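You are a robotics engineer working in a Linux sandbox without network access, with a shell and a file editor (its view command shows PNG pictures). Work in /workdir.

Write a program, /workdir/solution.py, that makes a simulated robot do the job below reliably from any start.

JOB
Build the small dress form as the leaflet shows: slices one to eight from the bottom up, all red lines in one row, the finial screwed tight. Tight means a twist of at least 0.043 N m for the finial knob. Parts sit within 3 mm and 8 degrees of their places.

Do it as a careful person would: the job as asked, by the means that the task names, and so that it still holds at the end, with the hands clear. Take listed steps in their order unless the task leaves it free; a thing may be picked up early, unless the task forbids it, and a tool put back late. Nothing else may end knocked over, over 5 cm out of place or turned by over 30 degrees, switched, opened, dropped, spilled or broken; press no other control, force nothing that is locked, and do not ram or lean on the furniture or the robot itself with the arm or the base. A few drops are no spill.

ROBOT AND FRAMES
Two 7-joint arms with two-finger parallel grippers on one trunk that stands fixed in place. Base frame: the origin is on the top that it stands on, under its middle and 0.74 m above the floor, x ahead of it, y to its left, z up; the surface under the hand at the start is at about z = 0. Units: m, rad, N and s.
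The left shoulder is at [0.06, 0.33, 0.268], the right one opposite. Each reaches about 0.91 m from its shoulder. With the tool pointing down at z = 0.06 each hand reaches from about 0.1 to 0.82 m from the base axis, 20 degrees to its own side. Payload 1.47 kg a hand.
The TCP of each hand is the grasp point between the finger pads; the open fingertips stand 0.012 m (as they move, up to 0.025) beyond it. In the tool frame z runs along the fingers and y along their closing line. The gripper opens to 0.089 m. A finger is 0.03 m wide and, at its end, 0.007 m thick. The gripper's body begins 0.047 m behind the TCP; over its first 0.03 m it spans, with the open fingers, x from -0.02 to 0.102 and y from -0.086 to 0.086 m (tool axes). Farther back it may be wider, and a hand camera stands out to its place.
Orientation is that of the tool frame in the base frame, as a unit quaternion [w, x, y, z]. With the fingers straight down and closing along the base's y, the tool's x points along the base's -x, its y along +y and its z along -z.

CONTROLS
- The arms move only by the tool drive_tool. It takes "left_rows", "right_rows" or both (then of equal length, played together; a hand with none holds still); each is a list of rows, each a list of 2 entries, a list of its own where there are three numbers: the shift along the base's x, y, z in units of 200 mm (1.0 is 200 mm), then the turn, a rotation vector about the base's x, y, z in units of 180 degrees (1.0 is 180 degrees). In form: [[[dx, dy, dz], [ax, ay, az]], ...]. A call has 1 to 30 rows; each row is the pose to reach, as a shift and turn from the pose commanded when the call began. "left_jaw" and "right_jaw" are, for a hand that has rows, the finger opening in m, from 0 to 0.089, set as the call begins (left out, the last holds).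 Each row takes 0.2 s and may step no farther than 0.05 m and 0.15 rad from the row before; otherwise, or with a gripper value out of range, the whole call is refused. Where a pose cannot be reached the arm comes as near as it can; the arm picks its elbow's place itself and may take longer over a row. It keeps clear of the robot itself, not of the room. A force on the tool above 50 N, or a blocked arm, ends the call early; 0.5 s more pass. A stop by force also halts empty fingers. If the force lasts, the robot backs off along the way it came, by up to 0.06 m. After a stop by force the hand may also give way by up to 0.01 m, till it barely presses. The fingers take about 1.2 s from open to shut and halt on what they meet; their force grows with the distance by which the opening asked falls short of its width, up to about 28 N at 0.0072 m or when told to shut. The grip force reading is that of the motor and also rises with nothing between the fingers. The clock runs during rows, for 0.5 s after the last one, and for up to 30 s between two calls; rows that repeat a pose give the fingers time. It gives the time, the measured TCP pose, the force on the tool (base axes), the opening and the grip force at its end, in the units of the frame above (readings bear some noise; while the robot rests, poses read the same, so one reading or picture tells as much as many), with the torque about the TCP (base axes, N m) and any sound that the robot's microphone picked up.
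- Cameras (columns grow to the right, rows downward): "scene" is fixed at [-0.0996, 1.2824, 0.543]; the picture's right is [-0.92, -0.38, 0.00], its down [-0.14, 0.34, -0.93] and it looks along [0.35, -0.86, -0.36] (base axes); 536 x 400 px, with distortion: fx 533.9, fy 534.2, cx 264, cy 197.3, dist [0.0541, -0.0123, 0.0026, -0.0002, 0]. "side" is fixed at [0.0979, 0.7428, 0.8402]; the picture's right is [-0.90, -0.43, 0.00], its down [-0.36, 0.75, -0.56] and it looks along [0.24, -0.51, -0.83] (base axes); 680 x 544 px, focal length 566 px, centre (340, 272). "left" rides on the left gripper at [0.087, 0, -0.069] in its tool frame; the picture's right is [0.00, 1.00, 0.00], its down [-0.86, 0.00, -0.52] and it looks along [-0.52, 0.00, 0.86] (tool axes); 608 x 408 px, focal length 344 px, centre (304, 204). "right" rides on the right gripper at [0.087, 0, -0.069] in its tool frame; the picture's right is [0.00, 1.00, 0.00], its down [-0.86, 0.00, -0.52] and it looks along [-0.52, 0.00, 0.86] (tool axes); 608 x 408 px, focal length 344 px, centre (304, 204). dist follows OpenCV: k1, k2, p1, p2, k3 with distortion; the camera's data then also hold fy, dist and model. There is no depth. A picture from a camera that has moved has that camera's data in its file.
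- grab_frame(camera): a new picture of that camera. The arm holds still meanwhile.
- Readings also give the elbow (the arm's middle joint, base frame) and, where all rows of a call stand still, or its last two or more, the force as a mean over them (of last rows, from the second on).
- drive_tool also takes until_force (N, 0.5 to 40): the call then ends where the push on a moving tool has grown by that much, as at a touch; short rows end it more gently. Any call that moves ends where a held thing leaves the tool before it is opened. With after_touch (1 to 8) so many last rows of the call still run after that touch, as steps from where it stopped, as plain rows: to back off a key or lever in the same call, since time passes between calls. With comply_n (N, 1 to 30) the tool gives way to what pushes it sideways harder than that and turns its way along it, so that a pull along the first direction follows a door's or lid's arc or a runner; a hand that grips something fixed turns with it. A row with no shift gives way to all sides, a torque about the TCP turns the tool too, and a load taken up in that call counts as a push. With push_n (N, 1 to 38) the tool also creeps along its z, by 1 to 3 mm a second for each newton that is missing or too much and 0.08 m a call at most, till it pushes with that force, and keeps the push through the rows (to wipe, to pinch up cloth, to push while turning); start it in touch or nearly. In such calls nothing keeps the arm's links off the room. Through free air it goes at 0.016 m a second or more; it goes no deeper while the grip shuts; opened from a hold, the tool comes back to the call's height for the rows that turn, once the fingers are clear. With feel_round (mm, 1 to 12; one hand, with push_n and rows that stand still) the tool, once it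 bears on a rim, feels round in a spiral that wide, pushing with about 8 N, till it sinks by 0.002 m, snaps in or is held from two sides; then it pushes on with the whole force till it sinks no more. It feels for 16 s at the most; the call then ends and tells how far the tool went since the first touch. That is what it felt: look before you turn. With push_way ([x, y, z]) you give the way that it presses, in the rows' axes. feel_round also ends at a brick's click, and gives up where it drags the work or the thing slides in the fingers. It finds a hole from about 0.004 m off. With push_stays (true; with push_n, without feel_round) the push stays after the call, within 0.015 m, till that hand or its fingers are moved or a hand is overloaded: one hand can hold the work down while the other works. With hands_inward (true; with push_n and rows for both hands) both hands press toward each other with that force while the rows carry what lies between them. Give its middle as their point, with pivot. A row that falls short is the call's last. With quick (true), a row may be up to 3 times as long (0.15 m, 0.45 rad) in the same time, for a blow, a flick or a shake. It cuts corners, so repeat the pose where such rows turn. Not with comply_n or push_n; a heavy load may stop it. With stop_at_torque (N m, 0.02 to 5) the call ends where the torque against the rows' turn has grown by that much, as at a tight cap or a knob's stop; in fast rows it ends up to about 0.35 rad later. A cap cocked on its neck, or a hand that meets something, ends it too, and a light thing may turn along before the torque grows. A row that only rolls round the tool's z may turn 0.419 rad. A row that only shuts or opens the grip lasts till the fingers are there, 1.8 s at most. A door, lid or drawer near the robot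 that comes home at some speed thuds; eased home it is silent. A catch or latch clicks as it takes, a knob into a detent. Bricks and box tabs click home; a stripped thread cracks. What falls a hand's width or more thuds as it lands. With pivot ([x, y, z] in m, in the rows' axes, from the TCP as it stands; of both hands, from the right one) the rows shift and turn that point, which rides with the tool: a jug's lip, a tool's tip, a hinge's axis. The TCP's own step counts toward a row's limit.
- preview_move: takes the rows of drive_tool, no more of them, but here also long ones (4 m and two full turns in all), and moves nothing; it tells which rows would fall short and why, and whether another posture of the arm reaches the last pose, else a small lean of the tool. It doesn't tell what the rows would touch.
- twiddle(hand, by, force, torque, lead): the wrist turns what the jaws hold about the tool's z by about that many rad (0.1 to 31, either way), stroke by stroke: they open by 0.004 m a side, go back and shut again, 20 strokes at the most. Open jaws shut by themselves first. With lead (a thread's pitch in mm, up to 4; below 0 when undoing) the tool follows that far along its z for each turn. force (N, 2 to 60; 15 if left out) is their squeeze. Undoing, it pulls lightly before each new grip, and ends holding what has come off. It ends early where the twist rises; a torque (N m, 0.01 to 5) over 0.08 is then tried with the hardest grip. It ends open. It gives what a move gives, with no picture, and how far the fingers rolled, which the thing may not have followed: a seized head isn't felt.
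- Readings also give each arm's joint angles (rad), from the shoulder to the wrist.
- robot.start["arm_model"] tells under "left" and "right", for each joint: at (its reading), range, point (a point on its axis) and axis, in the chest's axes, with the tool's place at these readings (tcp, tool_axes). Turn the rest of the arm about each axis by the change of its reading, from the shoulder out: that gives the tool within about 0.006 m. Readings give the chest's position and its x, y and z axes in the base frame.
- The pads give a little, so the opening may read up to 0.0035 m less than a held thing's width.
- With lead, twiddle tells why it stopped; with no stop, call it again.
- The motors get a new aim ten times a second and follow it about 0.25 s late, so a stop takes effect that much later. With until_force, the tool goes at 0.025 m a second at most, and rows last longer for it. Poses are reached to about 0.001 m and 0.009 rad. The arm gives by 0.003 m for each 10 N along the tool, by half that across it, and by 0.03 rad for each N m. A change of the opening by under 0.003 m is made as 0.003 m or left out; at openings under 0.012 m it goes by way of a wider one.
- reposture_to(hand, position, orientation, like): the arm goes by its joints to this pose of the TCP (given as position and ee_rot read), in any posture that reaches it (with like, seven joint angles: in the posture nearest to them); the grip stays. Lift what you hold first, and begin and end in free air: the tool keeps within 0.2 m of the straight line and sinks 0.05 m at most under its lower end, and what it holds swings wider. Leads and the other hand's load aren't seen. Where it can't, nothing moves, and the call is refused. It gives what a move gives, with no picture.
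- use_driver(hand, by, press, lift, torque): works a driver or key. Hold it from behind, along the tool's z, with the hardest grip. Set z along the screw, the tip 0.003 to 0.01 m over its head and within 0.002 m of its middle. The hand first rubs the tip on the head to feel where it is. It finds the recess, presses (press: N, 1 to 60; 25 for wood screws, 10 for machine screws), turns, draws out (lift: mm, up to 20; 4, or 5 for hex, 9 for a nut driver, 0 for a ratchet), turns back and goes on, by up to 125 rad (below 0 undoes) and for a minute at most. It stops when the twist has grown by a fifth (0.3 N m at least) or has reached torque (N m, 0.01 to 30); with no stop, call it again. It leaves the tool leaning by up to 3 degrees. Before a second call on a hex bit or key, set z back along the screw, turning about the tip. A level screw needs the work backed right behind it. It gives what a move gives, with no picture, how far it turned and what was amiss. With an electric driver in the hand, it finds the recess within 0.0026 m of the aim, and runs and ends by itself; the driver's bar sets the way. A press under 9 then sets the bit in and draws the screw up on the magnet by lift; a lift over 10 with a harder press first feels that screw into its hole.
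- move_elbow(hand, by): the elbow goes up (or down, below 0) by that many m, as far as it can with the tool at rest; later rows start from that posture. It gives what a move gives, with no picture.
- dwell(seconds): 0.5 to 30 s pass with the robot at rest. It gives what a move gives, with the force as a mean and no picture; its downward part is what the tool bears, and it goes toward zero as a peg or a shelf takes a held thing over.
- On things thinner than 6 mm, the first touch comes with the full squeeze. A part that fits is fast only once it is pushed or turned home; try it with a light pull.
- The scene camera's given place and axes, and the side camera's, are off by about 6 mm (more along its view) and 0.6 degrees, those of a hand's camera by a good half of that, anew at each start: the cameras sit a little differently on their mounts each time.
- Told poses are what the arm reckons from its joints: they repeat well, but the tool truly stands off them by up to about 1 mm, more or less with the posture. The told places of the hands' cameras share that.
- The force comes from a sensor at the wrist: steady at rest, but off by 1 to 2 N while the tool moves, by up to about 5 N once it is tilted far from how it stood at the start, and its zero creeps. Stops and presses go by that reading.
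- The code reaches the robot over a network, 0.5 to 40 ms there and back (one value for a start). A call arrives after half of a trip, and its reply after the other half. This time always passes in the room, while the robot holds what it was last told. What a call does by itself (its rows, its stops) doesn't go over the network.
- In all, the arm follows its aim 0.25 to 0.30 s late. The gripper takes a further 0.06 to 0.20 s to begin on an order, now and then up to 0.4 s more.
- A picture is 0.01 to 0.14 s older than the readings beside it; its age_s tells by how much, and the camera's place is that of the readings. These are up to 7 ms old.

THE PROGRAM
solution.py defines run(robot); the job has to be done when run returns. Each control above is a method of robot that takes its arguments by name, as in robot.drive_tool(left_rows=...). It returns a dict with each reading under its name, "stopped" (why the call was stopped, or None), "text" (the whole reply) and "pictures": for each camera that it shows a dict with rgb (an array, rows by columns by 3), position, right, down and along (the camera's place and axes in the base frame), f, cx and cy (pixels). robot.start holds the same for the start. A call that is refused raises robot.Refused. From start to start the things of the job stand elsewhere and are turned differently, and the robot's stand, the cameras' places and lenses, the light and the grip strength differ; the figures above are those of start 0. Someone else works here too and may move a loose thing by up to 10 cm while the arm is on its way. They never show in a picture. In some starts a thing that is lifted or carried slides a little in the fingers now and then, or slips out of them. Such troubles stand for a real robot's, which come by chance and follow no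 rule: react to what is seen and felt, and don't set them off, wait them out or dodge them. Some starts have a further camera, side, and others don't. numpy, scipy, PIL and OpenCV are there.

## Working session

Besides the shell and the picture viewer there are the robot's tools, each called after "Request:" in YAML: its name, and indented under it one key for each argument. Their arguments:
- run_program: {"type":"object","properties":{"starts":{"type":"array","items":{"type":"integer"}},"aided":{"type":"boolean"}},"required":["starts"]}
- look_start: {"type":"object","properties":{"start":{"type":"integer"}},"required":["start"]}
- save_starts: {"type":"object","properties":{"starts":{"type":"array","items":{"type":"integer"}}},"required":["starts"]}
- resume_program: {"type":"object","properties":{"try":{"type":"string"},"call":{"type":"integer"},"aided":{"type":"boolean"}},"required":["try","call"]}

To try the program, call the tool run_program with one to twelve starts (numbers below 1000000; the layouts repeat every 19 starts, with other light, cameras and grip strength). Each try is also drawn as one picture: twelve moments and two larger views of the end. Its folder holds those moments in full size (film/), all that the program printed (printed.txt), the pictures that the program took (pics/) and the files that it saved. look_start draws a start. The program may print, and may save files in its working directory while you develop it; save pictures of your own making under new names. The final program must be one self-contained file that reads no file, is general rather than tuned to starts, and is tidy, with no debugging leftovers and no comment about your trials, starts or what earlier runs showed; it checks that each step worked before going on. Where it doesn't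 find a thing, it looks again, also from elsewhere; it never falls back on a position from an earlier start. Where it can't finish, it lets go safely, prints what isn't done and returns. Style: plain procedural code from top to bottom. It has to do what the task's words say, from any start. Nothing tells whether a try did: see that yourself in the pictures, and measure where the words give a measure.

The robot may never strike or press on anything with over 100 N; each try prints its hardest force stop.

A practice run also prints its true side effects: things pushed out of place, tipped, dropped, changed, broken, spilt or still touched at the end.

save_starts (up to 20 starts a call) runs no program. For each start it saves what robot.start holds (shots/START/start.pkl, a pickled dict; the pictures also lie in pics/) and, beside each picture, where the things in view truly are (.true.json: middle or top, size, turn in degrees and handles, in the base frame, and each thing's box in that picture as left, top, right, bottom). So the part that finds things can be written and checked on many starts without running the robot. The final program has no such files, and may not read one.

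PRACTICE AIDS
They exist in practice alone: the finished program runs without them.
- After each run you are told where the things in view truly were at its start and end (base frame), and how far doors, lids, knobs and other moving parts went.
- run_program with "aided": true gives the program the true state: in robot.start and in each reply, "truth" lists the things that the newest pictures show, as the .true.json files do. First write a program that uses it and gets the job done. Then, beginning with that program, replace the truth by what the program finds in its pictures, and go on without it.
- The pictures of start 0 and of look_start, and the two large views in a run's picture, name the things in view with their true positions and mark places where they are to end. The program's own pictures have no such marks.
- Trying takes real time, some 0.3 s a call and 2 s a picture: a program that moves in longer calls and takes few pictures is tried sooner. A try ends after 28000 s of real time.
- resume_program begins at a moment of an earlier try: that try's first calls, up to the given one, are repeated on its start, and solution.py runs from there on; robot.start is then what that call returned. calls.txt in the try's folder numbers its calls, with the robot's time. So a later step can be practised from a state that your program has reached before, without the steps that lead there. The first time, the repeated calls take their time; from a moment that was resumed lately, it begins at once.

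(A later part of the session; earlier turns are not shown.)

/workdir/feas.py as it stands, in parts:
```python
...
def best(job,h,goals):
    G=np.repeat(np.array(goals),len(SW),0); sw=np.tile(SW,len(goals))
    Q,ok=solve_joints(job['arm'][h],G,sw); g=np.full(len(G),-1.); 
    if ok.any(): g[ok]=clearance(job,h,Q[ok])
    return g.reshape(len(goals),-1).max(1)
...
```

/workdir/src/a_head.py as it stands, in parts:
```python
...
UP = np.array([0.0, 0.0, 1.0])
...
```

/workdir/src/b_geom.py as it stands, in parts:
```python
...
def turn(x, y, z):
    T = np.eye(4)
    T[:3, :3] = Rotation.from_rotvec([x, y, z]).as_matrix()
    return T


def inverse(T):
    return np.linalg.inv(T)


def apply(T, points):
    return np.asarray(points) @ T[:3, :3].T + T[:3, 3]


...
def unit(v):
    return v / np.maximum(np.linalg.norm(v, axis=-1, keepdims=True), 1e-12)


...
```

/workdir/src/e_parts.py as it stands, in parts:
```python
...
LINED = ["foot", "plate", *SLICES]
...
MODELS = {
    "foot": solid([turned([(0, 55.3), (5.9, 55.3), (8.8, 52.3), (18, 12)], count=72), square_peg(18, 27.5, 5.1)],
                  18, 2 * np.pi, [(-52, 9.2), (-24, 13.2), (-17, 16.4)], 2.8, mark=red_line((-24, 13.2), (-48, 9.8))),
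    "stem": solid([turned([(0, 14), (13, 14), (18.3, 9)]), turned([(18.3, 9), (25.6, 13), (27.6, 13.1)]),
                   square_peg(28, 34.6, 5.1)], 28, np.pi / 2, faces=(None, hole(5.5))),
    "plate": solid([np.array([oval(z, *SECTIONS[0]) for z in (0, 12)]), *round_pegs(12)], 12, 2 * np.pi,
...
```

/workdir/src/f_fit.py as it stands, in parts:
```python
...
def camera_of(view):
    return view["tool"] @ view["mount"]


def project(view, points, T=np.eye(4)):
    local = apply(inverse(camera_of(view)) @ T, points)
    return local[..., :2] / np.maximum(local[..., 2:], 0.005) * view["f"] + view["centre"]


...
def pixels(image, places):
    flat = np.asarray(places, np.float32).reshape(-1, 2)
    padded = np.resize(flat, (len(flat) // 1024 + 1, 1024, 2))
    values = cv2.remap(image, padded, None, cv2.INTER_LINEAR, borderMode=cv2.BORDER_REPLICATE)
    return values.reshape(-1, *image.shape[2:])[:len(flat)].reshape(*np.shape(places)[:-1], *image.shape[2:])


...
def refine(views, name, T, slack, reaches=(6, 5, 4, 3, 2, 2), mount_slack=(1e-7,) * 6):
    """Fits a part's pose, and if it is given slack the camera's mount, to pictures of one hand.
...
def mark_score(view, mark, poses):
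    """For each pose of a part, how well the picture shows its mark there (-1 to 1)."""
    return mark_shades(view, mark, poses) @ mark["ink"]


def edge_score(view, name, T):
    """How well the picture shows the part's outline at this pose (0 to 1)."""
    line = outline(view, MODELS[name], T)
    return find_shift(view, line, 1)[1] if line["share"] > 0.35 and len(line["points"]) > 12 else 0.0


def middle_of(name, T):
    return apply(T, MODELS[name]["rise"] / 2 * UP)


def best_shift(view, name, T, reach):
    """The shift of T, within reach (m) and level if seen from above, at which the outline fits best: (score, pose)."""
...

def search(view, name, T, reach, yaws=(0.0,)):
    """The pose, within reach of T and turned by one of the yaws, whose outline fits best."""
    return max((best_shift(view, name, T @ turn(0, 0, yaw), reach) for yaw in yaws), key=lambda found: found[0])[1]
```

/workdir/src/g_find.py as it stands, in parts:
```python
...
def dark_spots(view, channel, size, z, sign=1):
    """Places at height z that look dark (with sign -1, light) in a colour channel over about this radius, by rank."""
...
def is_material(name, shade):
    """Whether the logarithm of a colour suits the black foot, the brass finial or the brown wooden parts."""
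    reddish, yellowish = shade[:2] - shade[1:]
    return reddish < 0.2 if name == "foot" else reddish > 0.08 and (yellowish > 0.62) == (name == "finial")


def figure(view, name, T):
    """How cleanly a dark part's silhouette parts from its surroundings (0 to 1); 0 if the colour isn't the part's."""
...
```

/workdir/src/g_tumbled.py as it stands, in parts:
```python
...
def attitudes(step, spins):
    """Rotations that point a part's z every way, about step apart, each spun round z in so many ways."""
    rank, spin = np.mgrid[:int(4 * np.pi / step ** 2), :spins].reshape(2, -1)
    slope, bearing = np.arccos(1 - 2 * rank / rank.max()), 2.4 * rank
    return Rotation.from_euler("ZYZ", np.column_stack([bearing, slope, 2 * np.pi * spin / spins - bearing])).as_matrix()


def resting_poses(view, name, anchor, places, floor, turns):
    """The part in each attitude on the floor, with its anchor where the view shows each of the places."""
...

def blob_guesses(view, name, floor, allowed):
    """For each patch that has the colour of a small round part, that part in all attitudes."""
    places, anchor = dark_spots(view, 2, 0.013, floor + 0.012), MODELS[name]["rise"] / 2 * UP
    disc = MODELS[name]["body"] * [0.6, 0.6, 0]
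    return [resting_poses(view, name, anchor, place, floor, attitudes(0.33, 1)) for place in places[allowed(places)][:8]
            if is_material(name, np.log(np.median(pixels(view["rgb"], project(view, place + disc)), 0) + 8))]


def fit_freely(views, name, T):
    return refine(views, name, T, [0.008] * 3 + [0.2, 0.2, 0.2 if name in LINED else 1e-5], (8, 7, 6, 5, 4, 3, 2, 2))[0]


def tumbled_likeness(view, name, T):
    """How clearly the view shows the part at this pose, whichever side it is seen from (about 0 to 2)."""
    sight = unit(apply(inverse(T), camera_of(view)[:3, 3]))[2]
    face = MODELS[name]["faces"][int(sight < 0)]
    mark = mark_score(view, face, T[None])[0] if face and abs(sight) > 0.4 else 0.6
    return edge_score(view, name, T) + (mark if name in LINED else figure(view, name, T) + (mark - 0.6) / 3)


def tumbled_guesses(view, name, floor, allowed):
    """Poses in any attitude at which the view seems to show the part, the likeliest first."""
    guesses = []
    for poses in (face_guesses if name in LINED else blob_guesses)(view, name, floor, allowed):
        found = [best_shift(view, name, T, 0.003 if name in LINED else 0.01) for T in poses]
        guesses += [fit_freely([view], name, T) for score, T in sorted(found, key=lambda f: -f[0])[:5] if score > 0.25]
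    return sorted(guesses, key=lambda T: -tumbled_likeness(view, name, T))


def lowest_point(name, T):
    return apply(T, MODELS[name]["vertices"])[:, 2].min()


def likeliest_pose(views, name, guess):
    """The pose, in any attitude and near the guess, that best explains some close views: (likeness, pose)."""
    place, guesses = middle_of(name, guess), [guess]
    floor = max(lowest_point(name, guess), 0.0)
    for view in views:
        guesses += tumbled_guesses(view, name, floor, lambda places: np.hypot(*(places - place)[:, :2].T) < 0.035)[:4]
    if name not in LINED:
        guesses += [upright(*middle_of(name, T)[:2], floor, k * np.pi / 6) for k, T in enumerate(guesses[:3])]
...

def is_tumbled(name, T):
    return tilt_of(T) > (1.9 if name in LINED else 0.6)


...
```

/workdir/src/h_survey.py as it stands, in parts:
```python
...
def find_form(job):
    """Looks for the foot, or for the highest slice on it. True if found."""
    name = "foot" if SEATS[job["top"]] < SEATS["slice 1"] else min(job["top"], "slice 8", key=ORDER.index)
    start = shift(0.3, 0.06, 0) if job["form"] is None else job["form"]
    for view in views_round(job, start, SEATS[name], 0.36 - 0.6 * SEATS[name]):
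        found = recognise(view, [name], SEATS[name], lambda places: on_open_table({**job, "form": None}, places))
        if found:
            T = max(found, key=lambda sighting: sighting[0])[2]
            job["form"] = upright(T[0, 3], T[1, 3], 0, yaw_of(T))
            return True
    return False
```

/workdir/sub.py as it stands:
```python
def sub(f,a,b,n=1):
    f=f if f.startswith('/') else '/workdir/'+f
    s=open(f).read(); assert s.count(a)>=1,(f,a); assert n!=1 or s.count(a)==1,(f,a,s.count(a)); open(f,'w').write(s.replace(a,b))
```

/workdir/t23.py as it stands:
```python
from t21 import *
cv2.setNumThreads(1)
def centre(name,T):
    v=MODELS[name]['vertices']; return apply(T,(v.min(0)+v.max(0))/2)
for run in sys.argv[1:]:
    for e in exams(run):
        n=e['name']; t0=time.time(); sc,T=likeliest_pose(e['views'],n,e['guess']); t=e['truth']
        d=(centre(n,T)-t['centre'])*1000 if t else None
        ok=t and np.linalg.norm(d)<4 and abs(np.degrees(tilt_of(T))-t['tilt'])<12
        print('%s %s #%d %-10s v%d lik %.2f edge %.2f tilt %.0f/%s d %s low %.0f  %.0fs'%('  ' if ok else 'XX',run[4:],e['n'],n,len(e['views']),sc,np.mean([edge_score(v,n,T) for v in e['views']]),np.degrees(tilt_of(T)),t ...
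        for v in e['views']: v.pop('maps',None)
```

View /workdir/v/a.png

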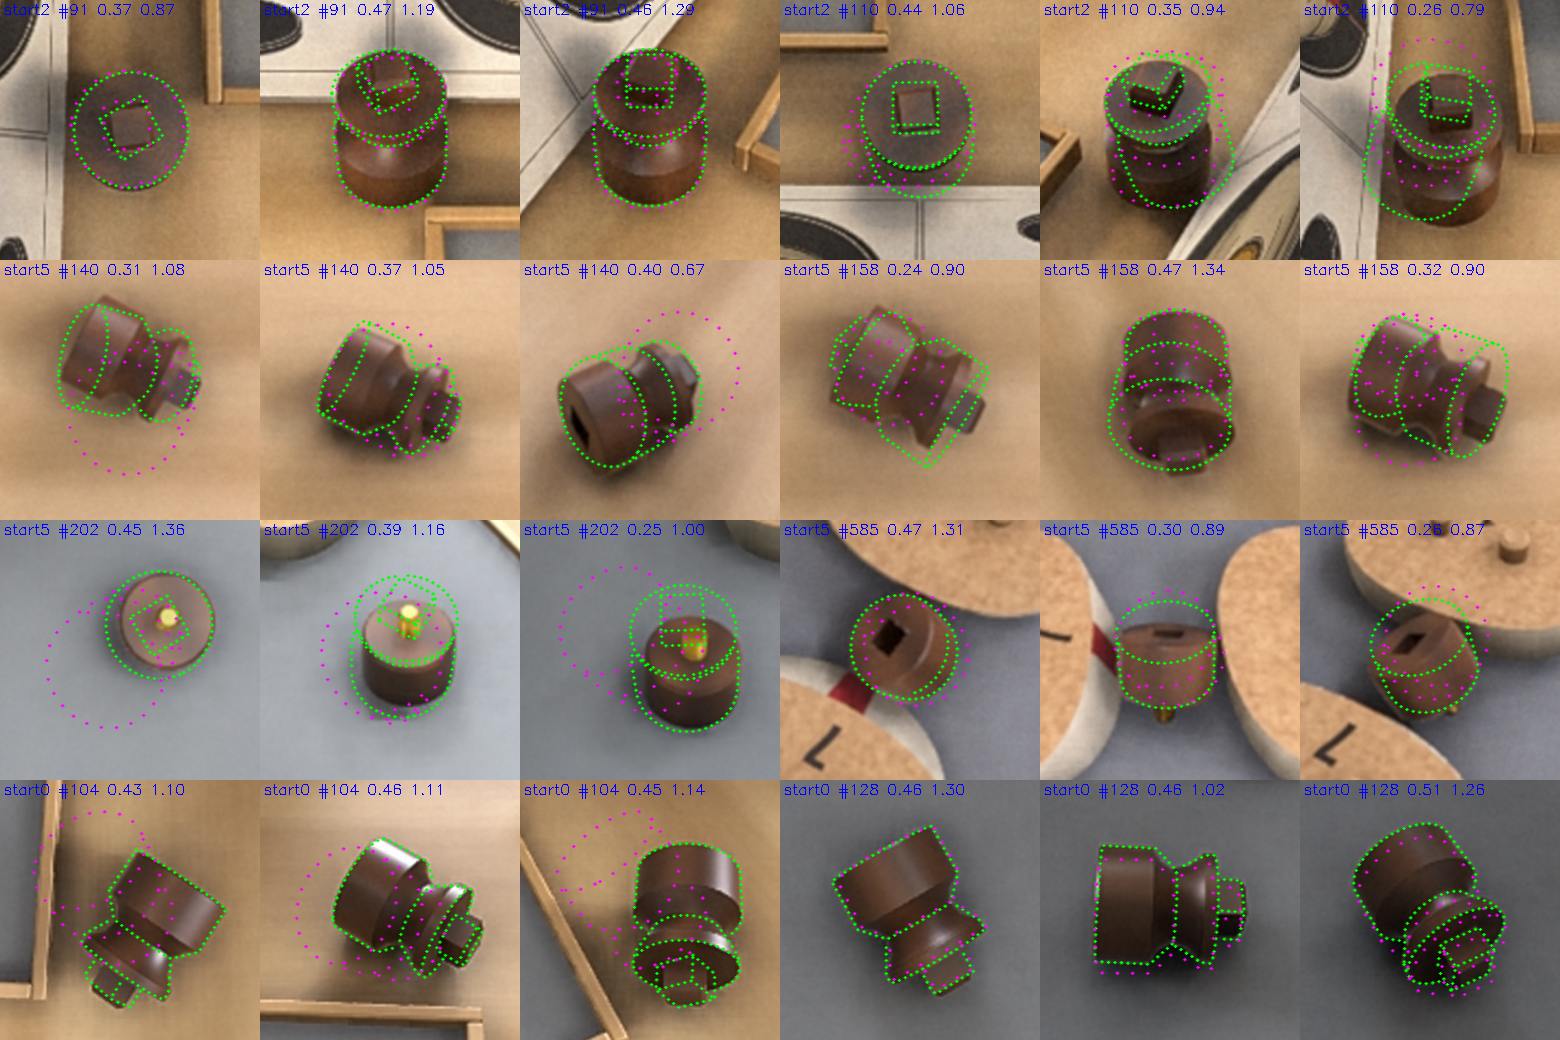

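```bash
cd /workdir && export OMP_NUM_THREADS=1 OPENBLAS_NUM_THREADS=1 && python3 - <<'E'
from sub import sub
s=open('src/g_tumbled.py').read()
a=s.index('def blob_guesses'); b=s.index('def is_tumbled')
s=s[:a]+'''def blob_guesses(view, name, floor, allowed):
    """For each patch that has the colour of a small round part, that part in all attitudes."""
    places, anchor = dark_spots(view, 2, 0.013, floor + 0.012), MODELS[name]["rise"] / 2 * UP
    disc = MODELS[name]["body"] * [0.6, 0.6, 0]
    return [resting_poses(view, name, anchor, place, floor, attitudes(0.28, 1)) for place in places[allowed(places)][:8]
            if is_material(name, np.log(np.median(pixels(view["rgb"], project(view, place + disc)), 0) + 8))]


def lowest_point(name, T):
    return apply(T, MODELS[name]["vertices"])[:, 2].min()


def tumbled_likeness(view, name, T):
    """How clearly the view shows the part at this pose, whichever side it is seen from (about 0 to 2)."""
    sight = unit(apply(inverse(T), camera_of(view)[:3, 3]))[2]
    face = MODELS[name]["faces"][int(sight < 0)]
    mark = mark_score(view, face, T[None])[0] if face and abs(sight) > 0.4 else 0.6
    return edge_score(view, name, T) + (mark if name in LINED else figure(view, name, T) + (mark - 0.6) / 3)


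def fit_freely(views, name, T):
    """Fits a part in any attitude to the views, from near T: (likeness, pose)."""
    fits = []
    for spin in (0, 0.52, 1.05) if name == "stem" else (0,):
        fit, _ = refine(views, name, T @ turn(0, 0, spin), [0.008] * 3 + [0.2, 0.2, 0.2 if MODELS[name]["period"] else 1e-5],
                        (8, 7, 6, 5, 4, 3, 2, 2))
        fits.append((np.mean([tumbled_likeness(view, name, fit) for view in views]) * (lowest_point(name, fit) > -0.003), fit))
    return best_of(fits)


def tumbled_guesses(views, name, floor, allowed):
    """For each place at which the first view seems to show the part, the best (likeness, pose) over all views."""
    guesses = []
    for poses in (face_guesses if name in LINED else blob_guesses)(views[0], name, floor, allowed):
        found = [[best_shift(view, name, T, 0.004 if name in LINED else 0.01) for view in views] for T in poses]
        scores = np.array([np.mean([score for score, _ in shifted]) for shifted in found])
        if scores.max() > 0.25:
            guesses.append(best_of([fit_freely(views, name, np.mean([T for _, T in found[k]], 0))
                                    for k in np.argsort(-scores)[:5]]))
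    return sorted(guesses, key=lambda guess: -guess[0])


def likeliest_pose(views, name, guess):
    """The pose, in any attitude and near the guess, that best explains some close views: (likeness, pose)."""
    place, floor = middle_of(name, guess), max(lowest_point(name, guess), 0.0)
    fits = [fit_freely(views, name, search(views[0], name, guess, 0.006))]
    for k in range(len(views)):
        fits += tumbled_guesses(views[k:] + views[:k], name, floor, lambda places: np.hypot(*(places - place)[:, :2].T) < 0.035)
    return best_of(fits)


'''+s[b:]
open('src/g_tumbled.py','w').write(s)
sub('src/f_fit.py','''def search(view, name, T, reach, yaws=(0.0,)):
    """The pose, within reach of T and turned by one of the yaws, whose outline fits best."""
    return max((best_shift(view, name, T @ turn(0, 0, yaw), reach) for yaw in yaws), key=lambda found: found[0])[1]
''','''def best_of(scored):
    return max(scored, key=lambda entry: entry[0])


def search(view, name, T, reach, yaws=(0.0,)):
    """The pose, within reach of T and turned by one of the yaws, whose outline fits best."""
    return best_of(best_shift(view, name, T @ turn(0, 0, yaw), reach) for yaw in yaws)[1]
''')
sub('src/h_survey.py','T = max(found, key=lambda sighting: sighting[0])[2]','T = best_of(found)[2]')
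E
sed -i 's/    for e in exams(run):/    for e in exams(run):\n        if os.environ.get("ONLY") and (e["name"] in LINED)!=(os.environ["ONLY"]=="L"): continue/' t23.py
export ONLY=R; (python3 t23.py 025_start0 025_start2 > /tmp/a.txt 2>&1 & python3 t23.py 025_start5 > /tmp/b.txt 2>&1; wait); cat /tmp/a.txt /tmp/b.txt | sed 's/start//' | grep -v finial | awk '{printf "%s%s", $0, (NR%2?" | ":"\n")}'; grep -h finial /tmp/a.txt /tmp/b.txt | grep XX
```

```text
   0 #104 stem       v3 lik 1.18 edge 0.50 tilt 93/94 d [ 1 -1 -1] low -0  5s |    0 #128 stem       v3 lik 1.21 edge 0.49 tilt 94/94 d [ 0  0 -1] low 5  5s
   0 #155 stem       v3 lik 1.39 edge 0.57 tilt 0/0 d [ 0  0 -1] low -0  5s |    0 #183 stem       v3 lik 1.33 edge 0.57 tilt 94/94 d [0 0 0] low -1  7s
   0 #208 stem       v3 lik 1.32 edge 0.59 tilt 0/0 d [ 0  0 -1] low -0  5s |    0 #350 neck block v3 lik 1.63 edge 0.61 tilt 142/143 d [ 0  0 -1] low 5  2s
   0 #374 neck block v3 lik 1.72 edge 0.69 tilt 140/143 d [ 0  0 -1] low 5  2s |    0 #399 neck block v3 lik 1.55 edge 0.60 tilt 142/143 d [ 0  0 -1] low 5  2s
   0 #426 neck block v3 lik 1.57 edge 0.57 tilt 93/94 d [ 1  0 -1] low 5  2s |    0 #451 neck block v3 lik 1.71 edge 0.63 tilt 0/0 d [ 0  1 -1] low 5  2s
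   2 #91 stem       v3 lik 1.17 edge 0.47 tilt 1/0 d [ 0  1 -1] low 0  7s |    2 #110 stem       v3 lik 1.05 edge 0.47 tilt 6/0 d [ 1  1 -1] low -2  8s
   2 #134 stem       v3 lik 1.26 edge 0.48 tilt 94/94 d [-1  1 -1] low -1  6s |    2 #160 stem       v3 lik 1.42 edge 0.62 tilt 1/0 d [ 0  1 -1] low -0  5s
   2 #271 neck block v3 lik 1.64 edge 0.64 tilt 93/94 d [ 0  0 -1] low 5  3s | XX 2 #297 neck block v3 lik 0.40 edge 0.26 tilt 115/0 d [ -57 -213    3] low 2  4s
   2 #309 neck block v3 lik 1.56 edge 0.71 tilt 1/0 d [0 0 0] low -0  2s |    2 #330 neck block v3 lik 1.50 edge 0.67 tilt 5/0 d [0 0 0] low -1  2s
XX 5 #94 stem       v1 lik 0.77 edge 0.32 tilt 85/94 d [-18  38   3] low 1  1s |    5 #115 stem       v3 lik 1.28 edge 0.52 tilt 93/94 d [ 1  0 -1] low -0  6s
   5 #140 stem       v3 lik 1.09 edge 0.42 tilt 90/94 d [3 0 3] low 3  4s |    5 #158 stem       v3 lik 1.28 edge 0.51 tilt 94/94 d [ 0  1 -1] low -0  5s
XX 5 #193 stem       v3 lik 0.61 edge 0.26 tilt 152/94 d [ 32 665   5] low 1  9s | XX 5 #202 stem       v3 lik 0.97 edge 0.33 tilt 4/94 d [133 830   6] low 2  3s
XX 5 #213 stem       v3 lik 0.58 edge 0.26 tilt 176/94 d [ 36 725   5] low 1  7s | XX 5 #243 stem       v3 lik 0.54 edge 0.38 tilt 148/94 d [ 28 289   5] low 1  1s
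XX 5 #262 stem       v1 lik 0.81 edge 0.27 tilt 86/94 d [-258  226    5] low 3  1s | XX 5 #272 stem       v1 lik 0.72 edge 0.26 tilt 80/94 d [-157  125    8] low 5  1s
XX 5 #299 stem       v3 lik 0.92 edge 0.30 tilt 5/94 d [133 829   9] low 4  3s | XX 5 #317 stem       v1 lik 0.00 edge 0.12 tilt 98/94 d [404 801  -5] low -5  0s
XX 5 #345 stem       v3 lik 0.53 edge 0.23 tilt 85/94 d [ -16 1243    5] low 3  5s | XX 5 #365 stem       v3 lik 0.19 edge 0.19 tilt 3/94 d [ 50 533  21] low 17  0s
XX 5 #521 neck block v3 lik 0.80 edge 0.47 tilt 158/143 d [-88  -7  -5] low 0  1s | XX 5 #531 neck block v3 lik 0.02 edge 0.09 tilt 63/143 d [-359  285    4] low 4  1s
   5 #549 neck block v3 lik 1.43 edge 0.52 tilt 142/143 d [-1  0  0] low 6  2s |    5 #567 neck block v3 lik 1.43 edge 0.53 tilt 142/143 d [-1  0  0] low 6  2s
   5 #585 neck block v3 lik 1.34 edge 0.50 tilt 141/143 d [0 0 1] low 7  2s | XX 5 #594 neck block v3 lik 0.70 edge 0.49 tilt 10/143 d [-90  -3  -1] low 2  1s
   5 #609 neck block v3 lik 1.37 edge 0.56 tilt 146/143 d [ 0  0 -1] low 5  2s |    5 #629 neck block v3 lik 1.36 edge 0.51 tilt 141/143 d [0 0 0] low 6  2s
XX start0 #314 finial     v3 lik 1.39 edge 0.53 tilt 28/78 d [0 1 0] low 3  2s
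```

```bash
cd /workdir && wc -l src/*.py && cat src/a_head.py src/b_geom.py src/c_kin.py src/d_move.py
```

```text
   19 src/a_head.py
   56 src/b_geom.py
  154 src/c_kin.py
  170 src/d_move.py
  154 src/e_parts.py
  249 src/f_fit.py
  135 src/g_find.py
  100 src/g_tumbled.py
  179 src/h_survey.py
   77 src/i_setup.py
  269 src/j_grasp.py
  159 src/k_build.py
  110 src/l_screw.py
   27 src/m_run.py
   43 src/z_dbg.py
 1901 total
"""Builds the small dress form: stem, plate, slices one to eight, neck block and finial on the foot.

Each hand camera is calibrated on the spot. Parts are found in a survey and measured by fitting their
outlines to close pictures: before the grasp, in the fingers, and on the form. Units: m, rad, N.
"""
from itertools import product

import cv2
import numpy as np
from scipy.spatial.distance import cdist
from scipy.spatial.transform import Rotation

HANDS = ("left", "right")
UP = np.array([0.0, 0.0, 1.0])
OPEN = 0.089
TRAY = 0.006    # height of a tray's floor
WALL = 0.675    # how far the wall may stand to the right of the work
TWIST = 0.07    # N m; the finial is tight from 0.043 on


# ---------------------------------------------------------------- poses (4 x 4 matrices)

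def shift(x, y, z):
    T = np.eye(4)
    T[:3, 3] = x, y, z
    return T


def turn(x, y, z):
    T = np.eye(4)
    T[:3, :3] = Rotation.from_rotvec([x, y, z]).as_matrix()
    return T


def inverse(T):
    return np.linalg.inv(T)


def apply(T, points):
    return np.asarray(points) @ T[:3, :3].T + T[:3, 3]


def rotvec(T):
    return Rotation.from_matrix(T[..., :3, :3]).as_rotvec()


def wrap(angle, period=2 * np.pi):
    return (angle + period / 2) % period - period / 2


def unit(v):
    return v / np.maximum(np.linalg.norm(v, axis=-1, keepdims=True), 1e-12)


def upright(x, y, z, yaw):
    return shift(x, y, z) @ turn(0, 0, yaw)


def pointing_down(x, y, z, yaw, lean=0.0):
    """A tool pose. Its camera looks along yaw; lean tips the tool about the fingers' closing line."""
    return upright(x, y, z, yaw) @ turn(0, np.pi + lean, 0)


def yaw_of(T):
    return np.arctan2(-T[0, 1], T[1, 1])


def tilt_of(T):
    return np.arccos(np.clip(T[2, 2], -1, 1))


def fingertip(width):
    """How far the fingertips stand beyond the TCP: the fingers ride on 55 mm links."""
    return np.sqrt(0.055 ** 2 - (width / 2 - 0.009) ** 2) - 0.030


# ---------------------------------------------------------------- arm model and clearances

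def ball_row(a, b, radius):
    a, b = np.asarray(a, float), np.asarray(b, float)
    count = int(np.ceil(np.linalg.norm(b - a) / max(0.9 * radius, 0.015))) + 1
    return np.column_stack([np.linspace(a, b, count), np.full(count, radius)])


def pedestal_balls():
    """The robot's own camera stand between the arms."""
    return np.vstack([ball_row([0, 0, 0.005], [0, 0, 0.04], 0.052),
                      ball_row([-0.065, 0.014, 0.095], [0.064, 0.014, 0.095], 0.017),
                      ball_row([-0.065, -0.014, 0.095], [0.064, -0.014, 0.095], 0.017),
                      ball_row([0.005, 0, 0.11], [-0.24, 0, 0.9], 0.02)])


def build_arm(start, hand):
    """The arm's joints, and balls (link, x, y, z, radius) that cover it in its reference posture."""
    model = start["arm_model"][hand]
    axis = unit(np.array(model["axis"]))
    point = np.array(model["point"]) + start["chest position"]
    tool = shift(*np.add(model["tcp"], start["chest position"]))
    tool[:3, :3] = Rotation.from_matrix(np.array(model["tool_axes"]).T).as_matrix()
    shoulder, elbow, wrist = point[1], point[3], point[4]
    upper = unit(point[2] - shoulder)
    fore = axis[4] * np.sign(axis[4] @ (wrist - elbow))
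    side2, side4, side6 = axis[1::2] * axis[0, 2]
    rods = [(0, shoulder - 0.24 * UP, shoulder - 0.11 * UP, 0.05),
            (1, shoulder - 0.07 * UP, shoulder, 0.052),
            (1, shoulder, shoulder + 0.07 * side2, 0.052),
            (2, shoulder + 0.075 * side2, shoulder + 0.075 * side2 + 0.1 * upper, 0.048),
            (2, shoulder + 0.075 * side2 + 0.1 * upper, shoulder + 0.15 * upper, 0.048),
            (3, shoulder + 0.2 * upper, elbow, 0.05),
            (3, elbow, elbow - 0.06 * side4, 0.048),
            (4, elbow - 0.06 * side4, wrist - 0.25 * fore - 0.05 * side4, 0.046),
            (4, wrist - 0.25 * fore - 0.05 * side4, wrist - 0.19 * fore, 0.046),
            (5, wrist - 0.15 * fore, wrist + 0.055 * side6, 0.042),
            (6, wrist, apply(tool, [0, 0, -0.26]), 0.044)]
    for a, b, radius in [([0, 0, -0.22], [0, 0, -0.12], 0.046),
                         ([0, -0.025, -0.09], [0, 0.025, -0.09], 0.04),
                         ([0, -0.064, -0.06], [0, 0.064, -0.06], 0.025),
                         ([-0.047, -0.01, -0.11], [-0.047, 0.01, -0.11], 0.028),
                         ([0.04, 0, -0.12], [0.08, 0, -0.095], 0.013),
                         ([0.093, 0, -0.082], [0.093, 0, -0.082], 0.023),
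                         ([0, -0.045, -0.02], [0, 0.045, -0.02], 0.02),
                         ([0, -0.04, 0.005], [0, 0.04, 0.005], 0.02),
                         ([0, -0.025, 0.022], [0, 0.025, 0.022], 0.026),
                         ([-0.025, 0, 0.022], [0.025, 0, 0.022], 0.026)]:
        rods.append((7, apply(tool, a), apply(tool, b), radius))
    balls = np.array([[link, *ball] for link, a, b, radius in rods for ball in ball_row(a, b, radius)])
    return {"axis": axis, "point": point, "tool": tool, "at": np.array(model["at"]),
            "range": np.array(model["range"]), "link": balls[:, 0].astype(int), "balls": balls[:, 1:],
            "tip": (balls[:, 0] == 7) & (apply(inverse(tool), balls[:, 1:4])[:, 2] > -0.03)}


def link_frames(arm, Q):
    """For each row of joint angles, the motion of links 0 to 7 from the reference posture."""
    frames = [np.tile(np.eye(4), (len(Q), 1, 1))]
    for axis, point, angle in zip(arm["axis"], arm["point"], (Q - arm["at"]).T):
        K = np.cross(np.eye(3), axis)
        step = frames[0].copy()
        step[:, :3, :3] += np.sin(angle)[:, None, None] * K + (1 - np.cos(angle))[:, None, None] * (K @ K)
        step[:, :3, 3] = point - step[:, :3, :3] @ point
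        frames.append(frames[-1] @ step)
    return np.stack(frames, 1)


def tool_poses(arm, Q):
    return link_frames(arm, np.atleast_2d(Q))[:, 7] @ arm["tool"]


def ball_centres(arm, Q):
    frames = link_frames(arm, np.atleast_2d(Q))[:, arm["link"]]
    return (frames[..., :3, :3] @ arm["balls"][:, :3, None])[..., 0] + frames[..., :3, 3]


def elbow_up(arm, goals, swivel):
    """Rough joint angles for tool poses that point down, with joint 3 at swivel."""
    away = goals[:, :3, 3] - 0.25 * goals[:, :3, 2] - arm["point"][0]
    bearing = np.arctan2(away[:, 1], away[:, 0])
    Q = np.tile([0, -0.4, 0, 2.3, 0, 1.1, 0], (len(goals), 1))
    Q[:, 2] = swivel
    Q[:, 0] = bearing * arm["axis"][0, 2] - Q[:, 2]
    Q[:, 6] = (bearing - np.arctan2(-goals[:, 0, 1], goals[:, 1, 1]) + np.pi) * arm["axis"][0, 2]
    return Q


def solve_joints(arm, goals, Q):
    """Joint angles for tool poses, found from the angles Q with joint 3 held; and which of them are valid."""
    for _ in range(25):
        frames = link_frames(arm, Q)
        now = frames[:, 7] @ arm["tool"]
        error = np.hstack([(goals - now)[:, :3, 3], 0.2 * rotvec(goals @ inverse(now))])
        if np.abs(error).max() < 1e-4:
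            break
        axes = (frames[:, :7, :3, :3] @ arm["axis"][..., None])[..., 0]
        points = (frames[:, :7, :3, :3] @ arm["point"][..., None])[..., 0] + frames[:, :7, :3, 3]
        J = np.concatenate([np.cross(axes, now[:, None, :3, 3] - points), 0.2 * axes], 2)
        J[:, 2] = 0
        step = (J @ np.linalg.solve(J.transpose(0, 2, 1) @ J + 1e-5 * np.eye(6), error[..., None]))[..., 0]
        Q = Q + step / np.maximum(1, np.abs(step).max(1) / 0.4)[:, None]
    Q = np.where(np.arange(7) % 2, Q, wrap(Q))
    inside = (Q > arm["range"][:, 0] + [0.1, 0.06, 0.1, 0.06, 0.1, 0.06, 0.3]) \
        & (Q < arm["range"][:, 1] - [0.1, 0.06, 0.1, 0.06, 0.1, 0.06, 0.3])
    return Q, inside.all(1) & (np.linalg.norm(error, axis=1) < 0.001)


def ball_gaps(centres, radii, others):
    """For each posture, the least distance between its balls and fixed balls (x, y, z, radius)."""
    distance = cdist(centres.reshape(-1, 3), others[:, :3]) - others[:, 3]
    return (distance.min(1, initial=1.0).reshape(centres.shape[:2]) - radii).min(1)


def form_balls(job):
    if job["form"] is None:
        return np.zeros((0, 4))
    base = job["form"][:3, 3] * [1, 1, 0]
    return ball_row(base, base + max(SEATS[job["top"]] - 0.005, 0) * UP, 0.05)


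def clearances(job, hand, Q, near=None):
    """For each posture, how far the arm stays from itself, from each thing of the room and from the form.

    At work near the "table" or the "form", the fingers and their load are left out and the hand may come close.
    """
    arm, room, other = job["arm"][hand], job["room"], job["arm"][other_hand(hand)]
    keep = ~arm["tip"] if near else slice(None)
    centres, radii, link = ball_centres(arm, Q)[:, keep], arm["balls"][keep, 3], arm["link"][keep]
    inner, outer = link <= 2, link >= 5
    apart = np.linalg.norm(centres[:, inner, None] - centres[:, None, outer], axis=3)
    own = (apart - radii[inner, None] - radii[outer]).min((1, 2))
    centres, radii, link = centres[:, link > 1], radii[link > 1], link[link > 1]
    robot = np.column_stack([ball_centres(other, joints(job, other_hand(hand)))[0], other["balls"][:, 3]])
    x, y, z = centres.transpose(2, 0, 1)
    ahead, aside = room["leaflet"] - x, y - room["middle"]
    leaflet = np.maximum.reduce([0.81 * ahead + 0.59 * z, ahead, np.abs(aside) - 0.27])
    cloth = np.maximum(0.45 - aside, z - 0.13)
    shelf = np.maximum(ahead - 0.11, 0.635 - z)
    walls = np.array([aside + WALL, ahead + 0.21, leaflet, cloth, shelf, z - (0.005 if near else 0.04)])
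    links = link < (7 if near == "form" else 8)
    return np.column_stack([own - 0.008, *(walls - radii).min(2),
                            ball_gaps(centres, radii, robot[~other["tip"]] if near == "form" else robot) - 0.015,
                            ball_gaps(centres, radii, pedestal_balls()),
                            ball_gaps(centres[:, links], radii[links], form_balls(job))])


def other_hand(hand):
    return HANDS[1 - HANDS.index(hand)]


def joints(job, hand):
    return np.array(job["now"][hand + "_joint angles"])


# ---------------------------------------------------------------- moving

def call(job, control, **arguments):
    reply = getattr(job["robot"], control)(**arguments)
    job["now"].update(reply)
    return reply


def tool_pose(job, hand):
    T = shift(*job["now"][hand + "_position"])
    T[:3, :3] = Rotation.from_quat(np.roll(job["now"][hand + "_ee_rot"], -1)).as_matrix()
    return T


def jaw_of(job, hand):
    return job["now"][hand + "_grip_width"]


def drive(job, hand, rows, **options):
    """Plays rows of (shift, rotation vector), both taken from where the hand is now."""
    rows = [[(np.asarray(move) / 0.2).tolist(), (np.asarray(spin) / np.pi).tolist()] for move, spin in rows]
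    return call(job, "drive_tool", **{hand + "_rows": rows}, **options)


def rows_to(job, hand, goal, stride):
    here = tool_pose(job, hand)
    move, spin = (goal - here)[:3, 3], rotvec(goal @ inverse(here))
    count = int(np.clip(np.ceil(max(np.linalg.norm(move) / stride, np.linalg.norm(spin) / 0.13)), 1, 30))
    return [(move * part, spin * part) for part in np.arange(1, count + 1) / count]


def glide(job, hand, goal, stride=0.025, **options):
    """A short straight move. True if the hand arrived."""
    reply = drive(job, hand, rows_to(job, hand, goal, stride), **options)
    return not reply["stopped"] and np.linalg.norm((goal - tool_pose(job, hand))[:3, 3]) < 0.004


def set_jaw(job, hand, width):
    job["shut"][hand] = width == 0
    drive(job, hand, [(np.zeros(3), np.zeros(3))], **{hand + "_jaw": float(np.clip(width, 0, OPEN))})


def stroke_postures(job, hand, strokes, Q, near):
    """Follows each stroke (a few tool poses in a line) from rough angles Q.

    Gives the joint angles at its start and its clearance, which is negative where the arm can't make the stroke.
    """
    path, valid = [], True
    for goals in strokes.swapaxes(0, 1):
        Q, reached = solve_joints(job["arm"][hand], goals, Q)
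        path, valid = path + [Q], valid & reached
    valid &= np.abs(np.diff(path, axis=0)).max((0, 2), initial=0) < 1.2
    gaps = np.full(len(Q), -1.0)
    if valid.any():
        gaps[valid] = np.min([clearances(job, hand, Q[valid], near) for Q in path], (0, 2))
    return path[0], gaps


def postures(job, hand, strokes, near=None):
    """For each stroke of a tool that points down, the best joint angles at its start and its clearance."""
    strokes = np.array(strokes)
    best, gaps = np.zeros((len(strokes), 7)), np.full(len(strokes), -1.0)
    for swivel in (0, 0.45, -0.45, 0.9, -0.9, 1.3, -1.3):
        todo = np.flatnonzero(gaps < 0.02)
        if len(todo) == 0:
            break
        Q, gap = stroke_postures(job, hand, strokes[todo], elbow_up(job["arm"][hand], strokes[todo, 0], swivel), near)
        better = gap > gaps[todo] + 0.003
        best[todo[better]], gaps[todo[better]] = Q[better], gap[better]
    return best, gaps


def level_postures(job, hand, strokes, near):
    """Like postures, for a tool that may point any way: each stroke is tried from many rough postures."""
    rng, tries = job["chance"], np.repeat(strokes, 24, axis=0)
    Q = elbow_up(job["arm"][hand], tries[:, 0], rng.uniform(-1.5, 1.5, len(tries)))
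    Q, gaps = stroke_postures(job, hand, tries, Q + rng.normal(size=Q.shape) * [0, 0.3, 0, 0.3, 1.5, 0.6, 2], near)
    merit = np.minimum(gaps, 0.025) - 0.001 * np.abs(Q - joints(job, hand)).sum(1)
    best = merit.reshape(-1, 24).argmax(1) + 24 * np.arange(len(strokes))
    return Q[best], gaps[best]


def supposing(job, hand, Q):
    """The job as it would be with this arm in another posture."""
    return {**job, "now": {**job["now"], hand + "_joint angles": Q}}


def is_free(job, hand, a, b, at_a=0.02, at_b=0.02):
    """Whether the straight joint move from a to b keeps clear; at its ends it may come as close as they say."""
    span = np.abs(a - b).max()
    part = np.linspace(0, 1, int(span / 0.05) + 2)[:, None]
    wanted = np.minimum(0.02, np.minimum(at_a + 0.01 * span * part, at_b + 0.01 * span * (1 - part)))
    Q = a + part * (b - a)
    return all(np.all(clearances(job, hand, Q[k::4]) >= wanted[k::4]) for k in range(min(4, len(Q))))


def waypoints(job, hand, start, end):
    """Clear postures between two: these with the tool drawn back or lifted, and others picked by chance."""
    arm, rng = job["arm"][hand], np.random.default_rng(0)
    ends = tool_poses(arm, np.array([start, end]))
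    goals = [shift(0, 0, up) @ T @ shift(0, 0, -back) for T in ends for up in (0, 0.05, 0.1, 0.16) for back in (0, 0.06)]
    eased, valid = solve_joints(arm, np.array(goals), np.repeat([start, end], 8, axis=0))
    centres = np.vstack([start, end, (start + end) / 2, eased[valid]])
    vias = centres[rng.integers(0, len(centres), 900)] + rng.normal(size=(900, 7)) * [0.4, 0.3, 0.3, 0.3, 0.2, 0.3, 0.6]
    vias = np.vstack([centres, np.clip(vias, arm["range"][:, 0] + 0.1, arm["range"][:, 1] - 0.1)])
    vias = vias[tool_poses(arm, vias)[:, 2, 2] < max(-0.8, ends[:, 2, 2].max() + 0.1)]
    return vias[clearances(job, hand, vias).min(1) > 0.024]


def route(job, hand, start, end):
    """Postures that lead from start to end by straight joint moves, or None."""
    need = np.minimum(0.02, clearances(job, hand, np.array([start, end])) - 0.003)
    if is_free(job, hand, start, end, *need):
        return [end]
    vias, weight = waypoints(job, hand, start, end), np.array([1, 1.5, 1, 1.5, 1, 1, 0.2])
    length = [np.linalg.norm((vias - q) * weight, axis=1) for q in (start, end)]
    for via in vias[np.argsort(length[0] + length[1])[:40]]:
        if is_free(job, hand, start, via, at_a=need[0]) and is_free(job, hand, via, end, at_b=need[1]):
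            return [via, end]
    firsts = [via for via in vias[np.argsort(length[0])[:40]] if is_free(job, hand, start, via, at_a=need[0])]
    lasts = [via for via in vias[np.argsort(length[1])[:40]] if is_free(job, hand, via, end, at_b=need[1])]
    pairs = sorted(((a, b) for a in firsts for b in lasts), key=lambda p: np.linalg.norm((p[0] - p[1]) * weight))
    for a, b in pairs[::max(1, len(pairs) // 80)]:
        if is_free(job, hand, a, b):
            return [a, b, end]
    return None


def first_reachable(job, hand, Q, merit, valid):
    """Of the few best valid postures, the index of the first that a route leads to; or None."""
    ranked = [k for k in np.argsort(-merit) if valid[k]]
    return next((k for k in ranked[:4] if route(job, hand, joints(job, hand), Q[k])), None)


def travel(job, hand, goal, posture=None):
    """A long move through free air. True if the hand arrived."""
    if posture is None:
        (posture,), (gap,) = postures(job, hand, [[goal]])
        if gap < 0.002:
            return False
    path = route(job, hand, joints(job, hand), posture)
    if path is None:
        return False
    for Q, T in zip(path, [*tool_poses(job["arm"][hand], np.array(path))[:-1], goal]):
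        quaternion = np.roll(Rotation.from_matrix(T[:3, :3]).as_quat(), 1)
        try:
            reply = call(job, "reposture_to", hand=hand, position=T[:3, 3].tolist(),
                         orientation=quaternion.tolist(), like=Q.tolist())
        except job["robot"].Refused:
            return False
        if reply["stopped"]:
            return False
    return np.linalg.norm((goal - tool_pose(job, hand))[:3, 3]) < 0.004


def park(job, hand):
    """Takes the arm out of the other's way."""
    side = 1 if hand == "left" else -1
    for x, y, z in ((0.36, 0.42, 0.28), (0.3, 0.36, 0.3), (0.4, 0.32, 0.3)):
        goal = pointing_down(x, np.clip(job["room"]["middle"] + side * y, -0.55, 0.58), z, np.pi)
        if np.linalg.norm((goal - tool_pose(job, hand))[:3, 3]) < 0.01 or travel(job, hand, goal):
            return True
    return False


def look(job, hand):
    picture = call(job, "grab_frame", camera=hand)["pictures"][hand]
    tool = told_camera(picture) @ inverse(job["told mount"][hand])
    return make_view(picture, tool, job["mount"][hand], jaw_of(job, hand))
```

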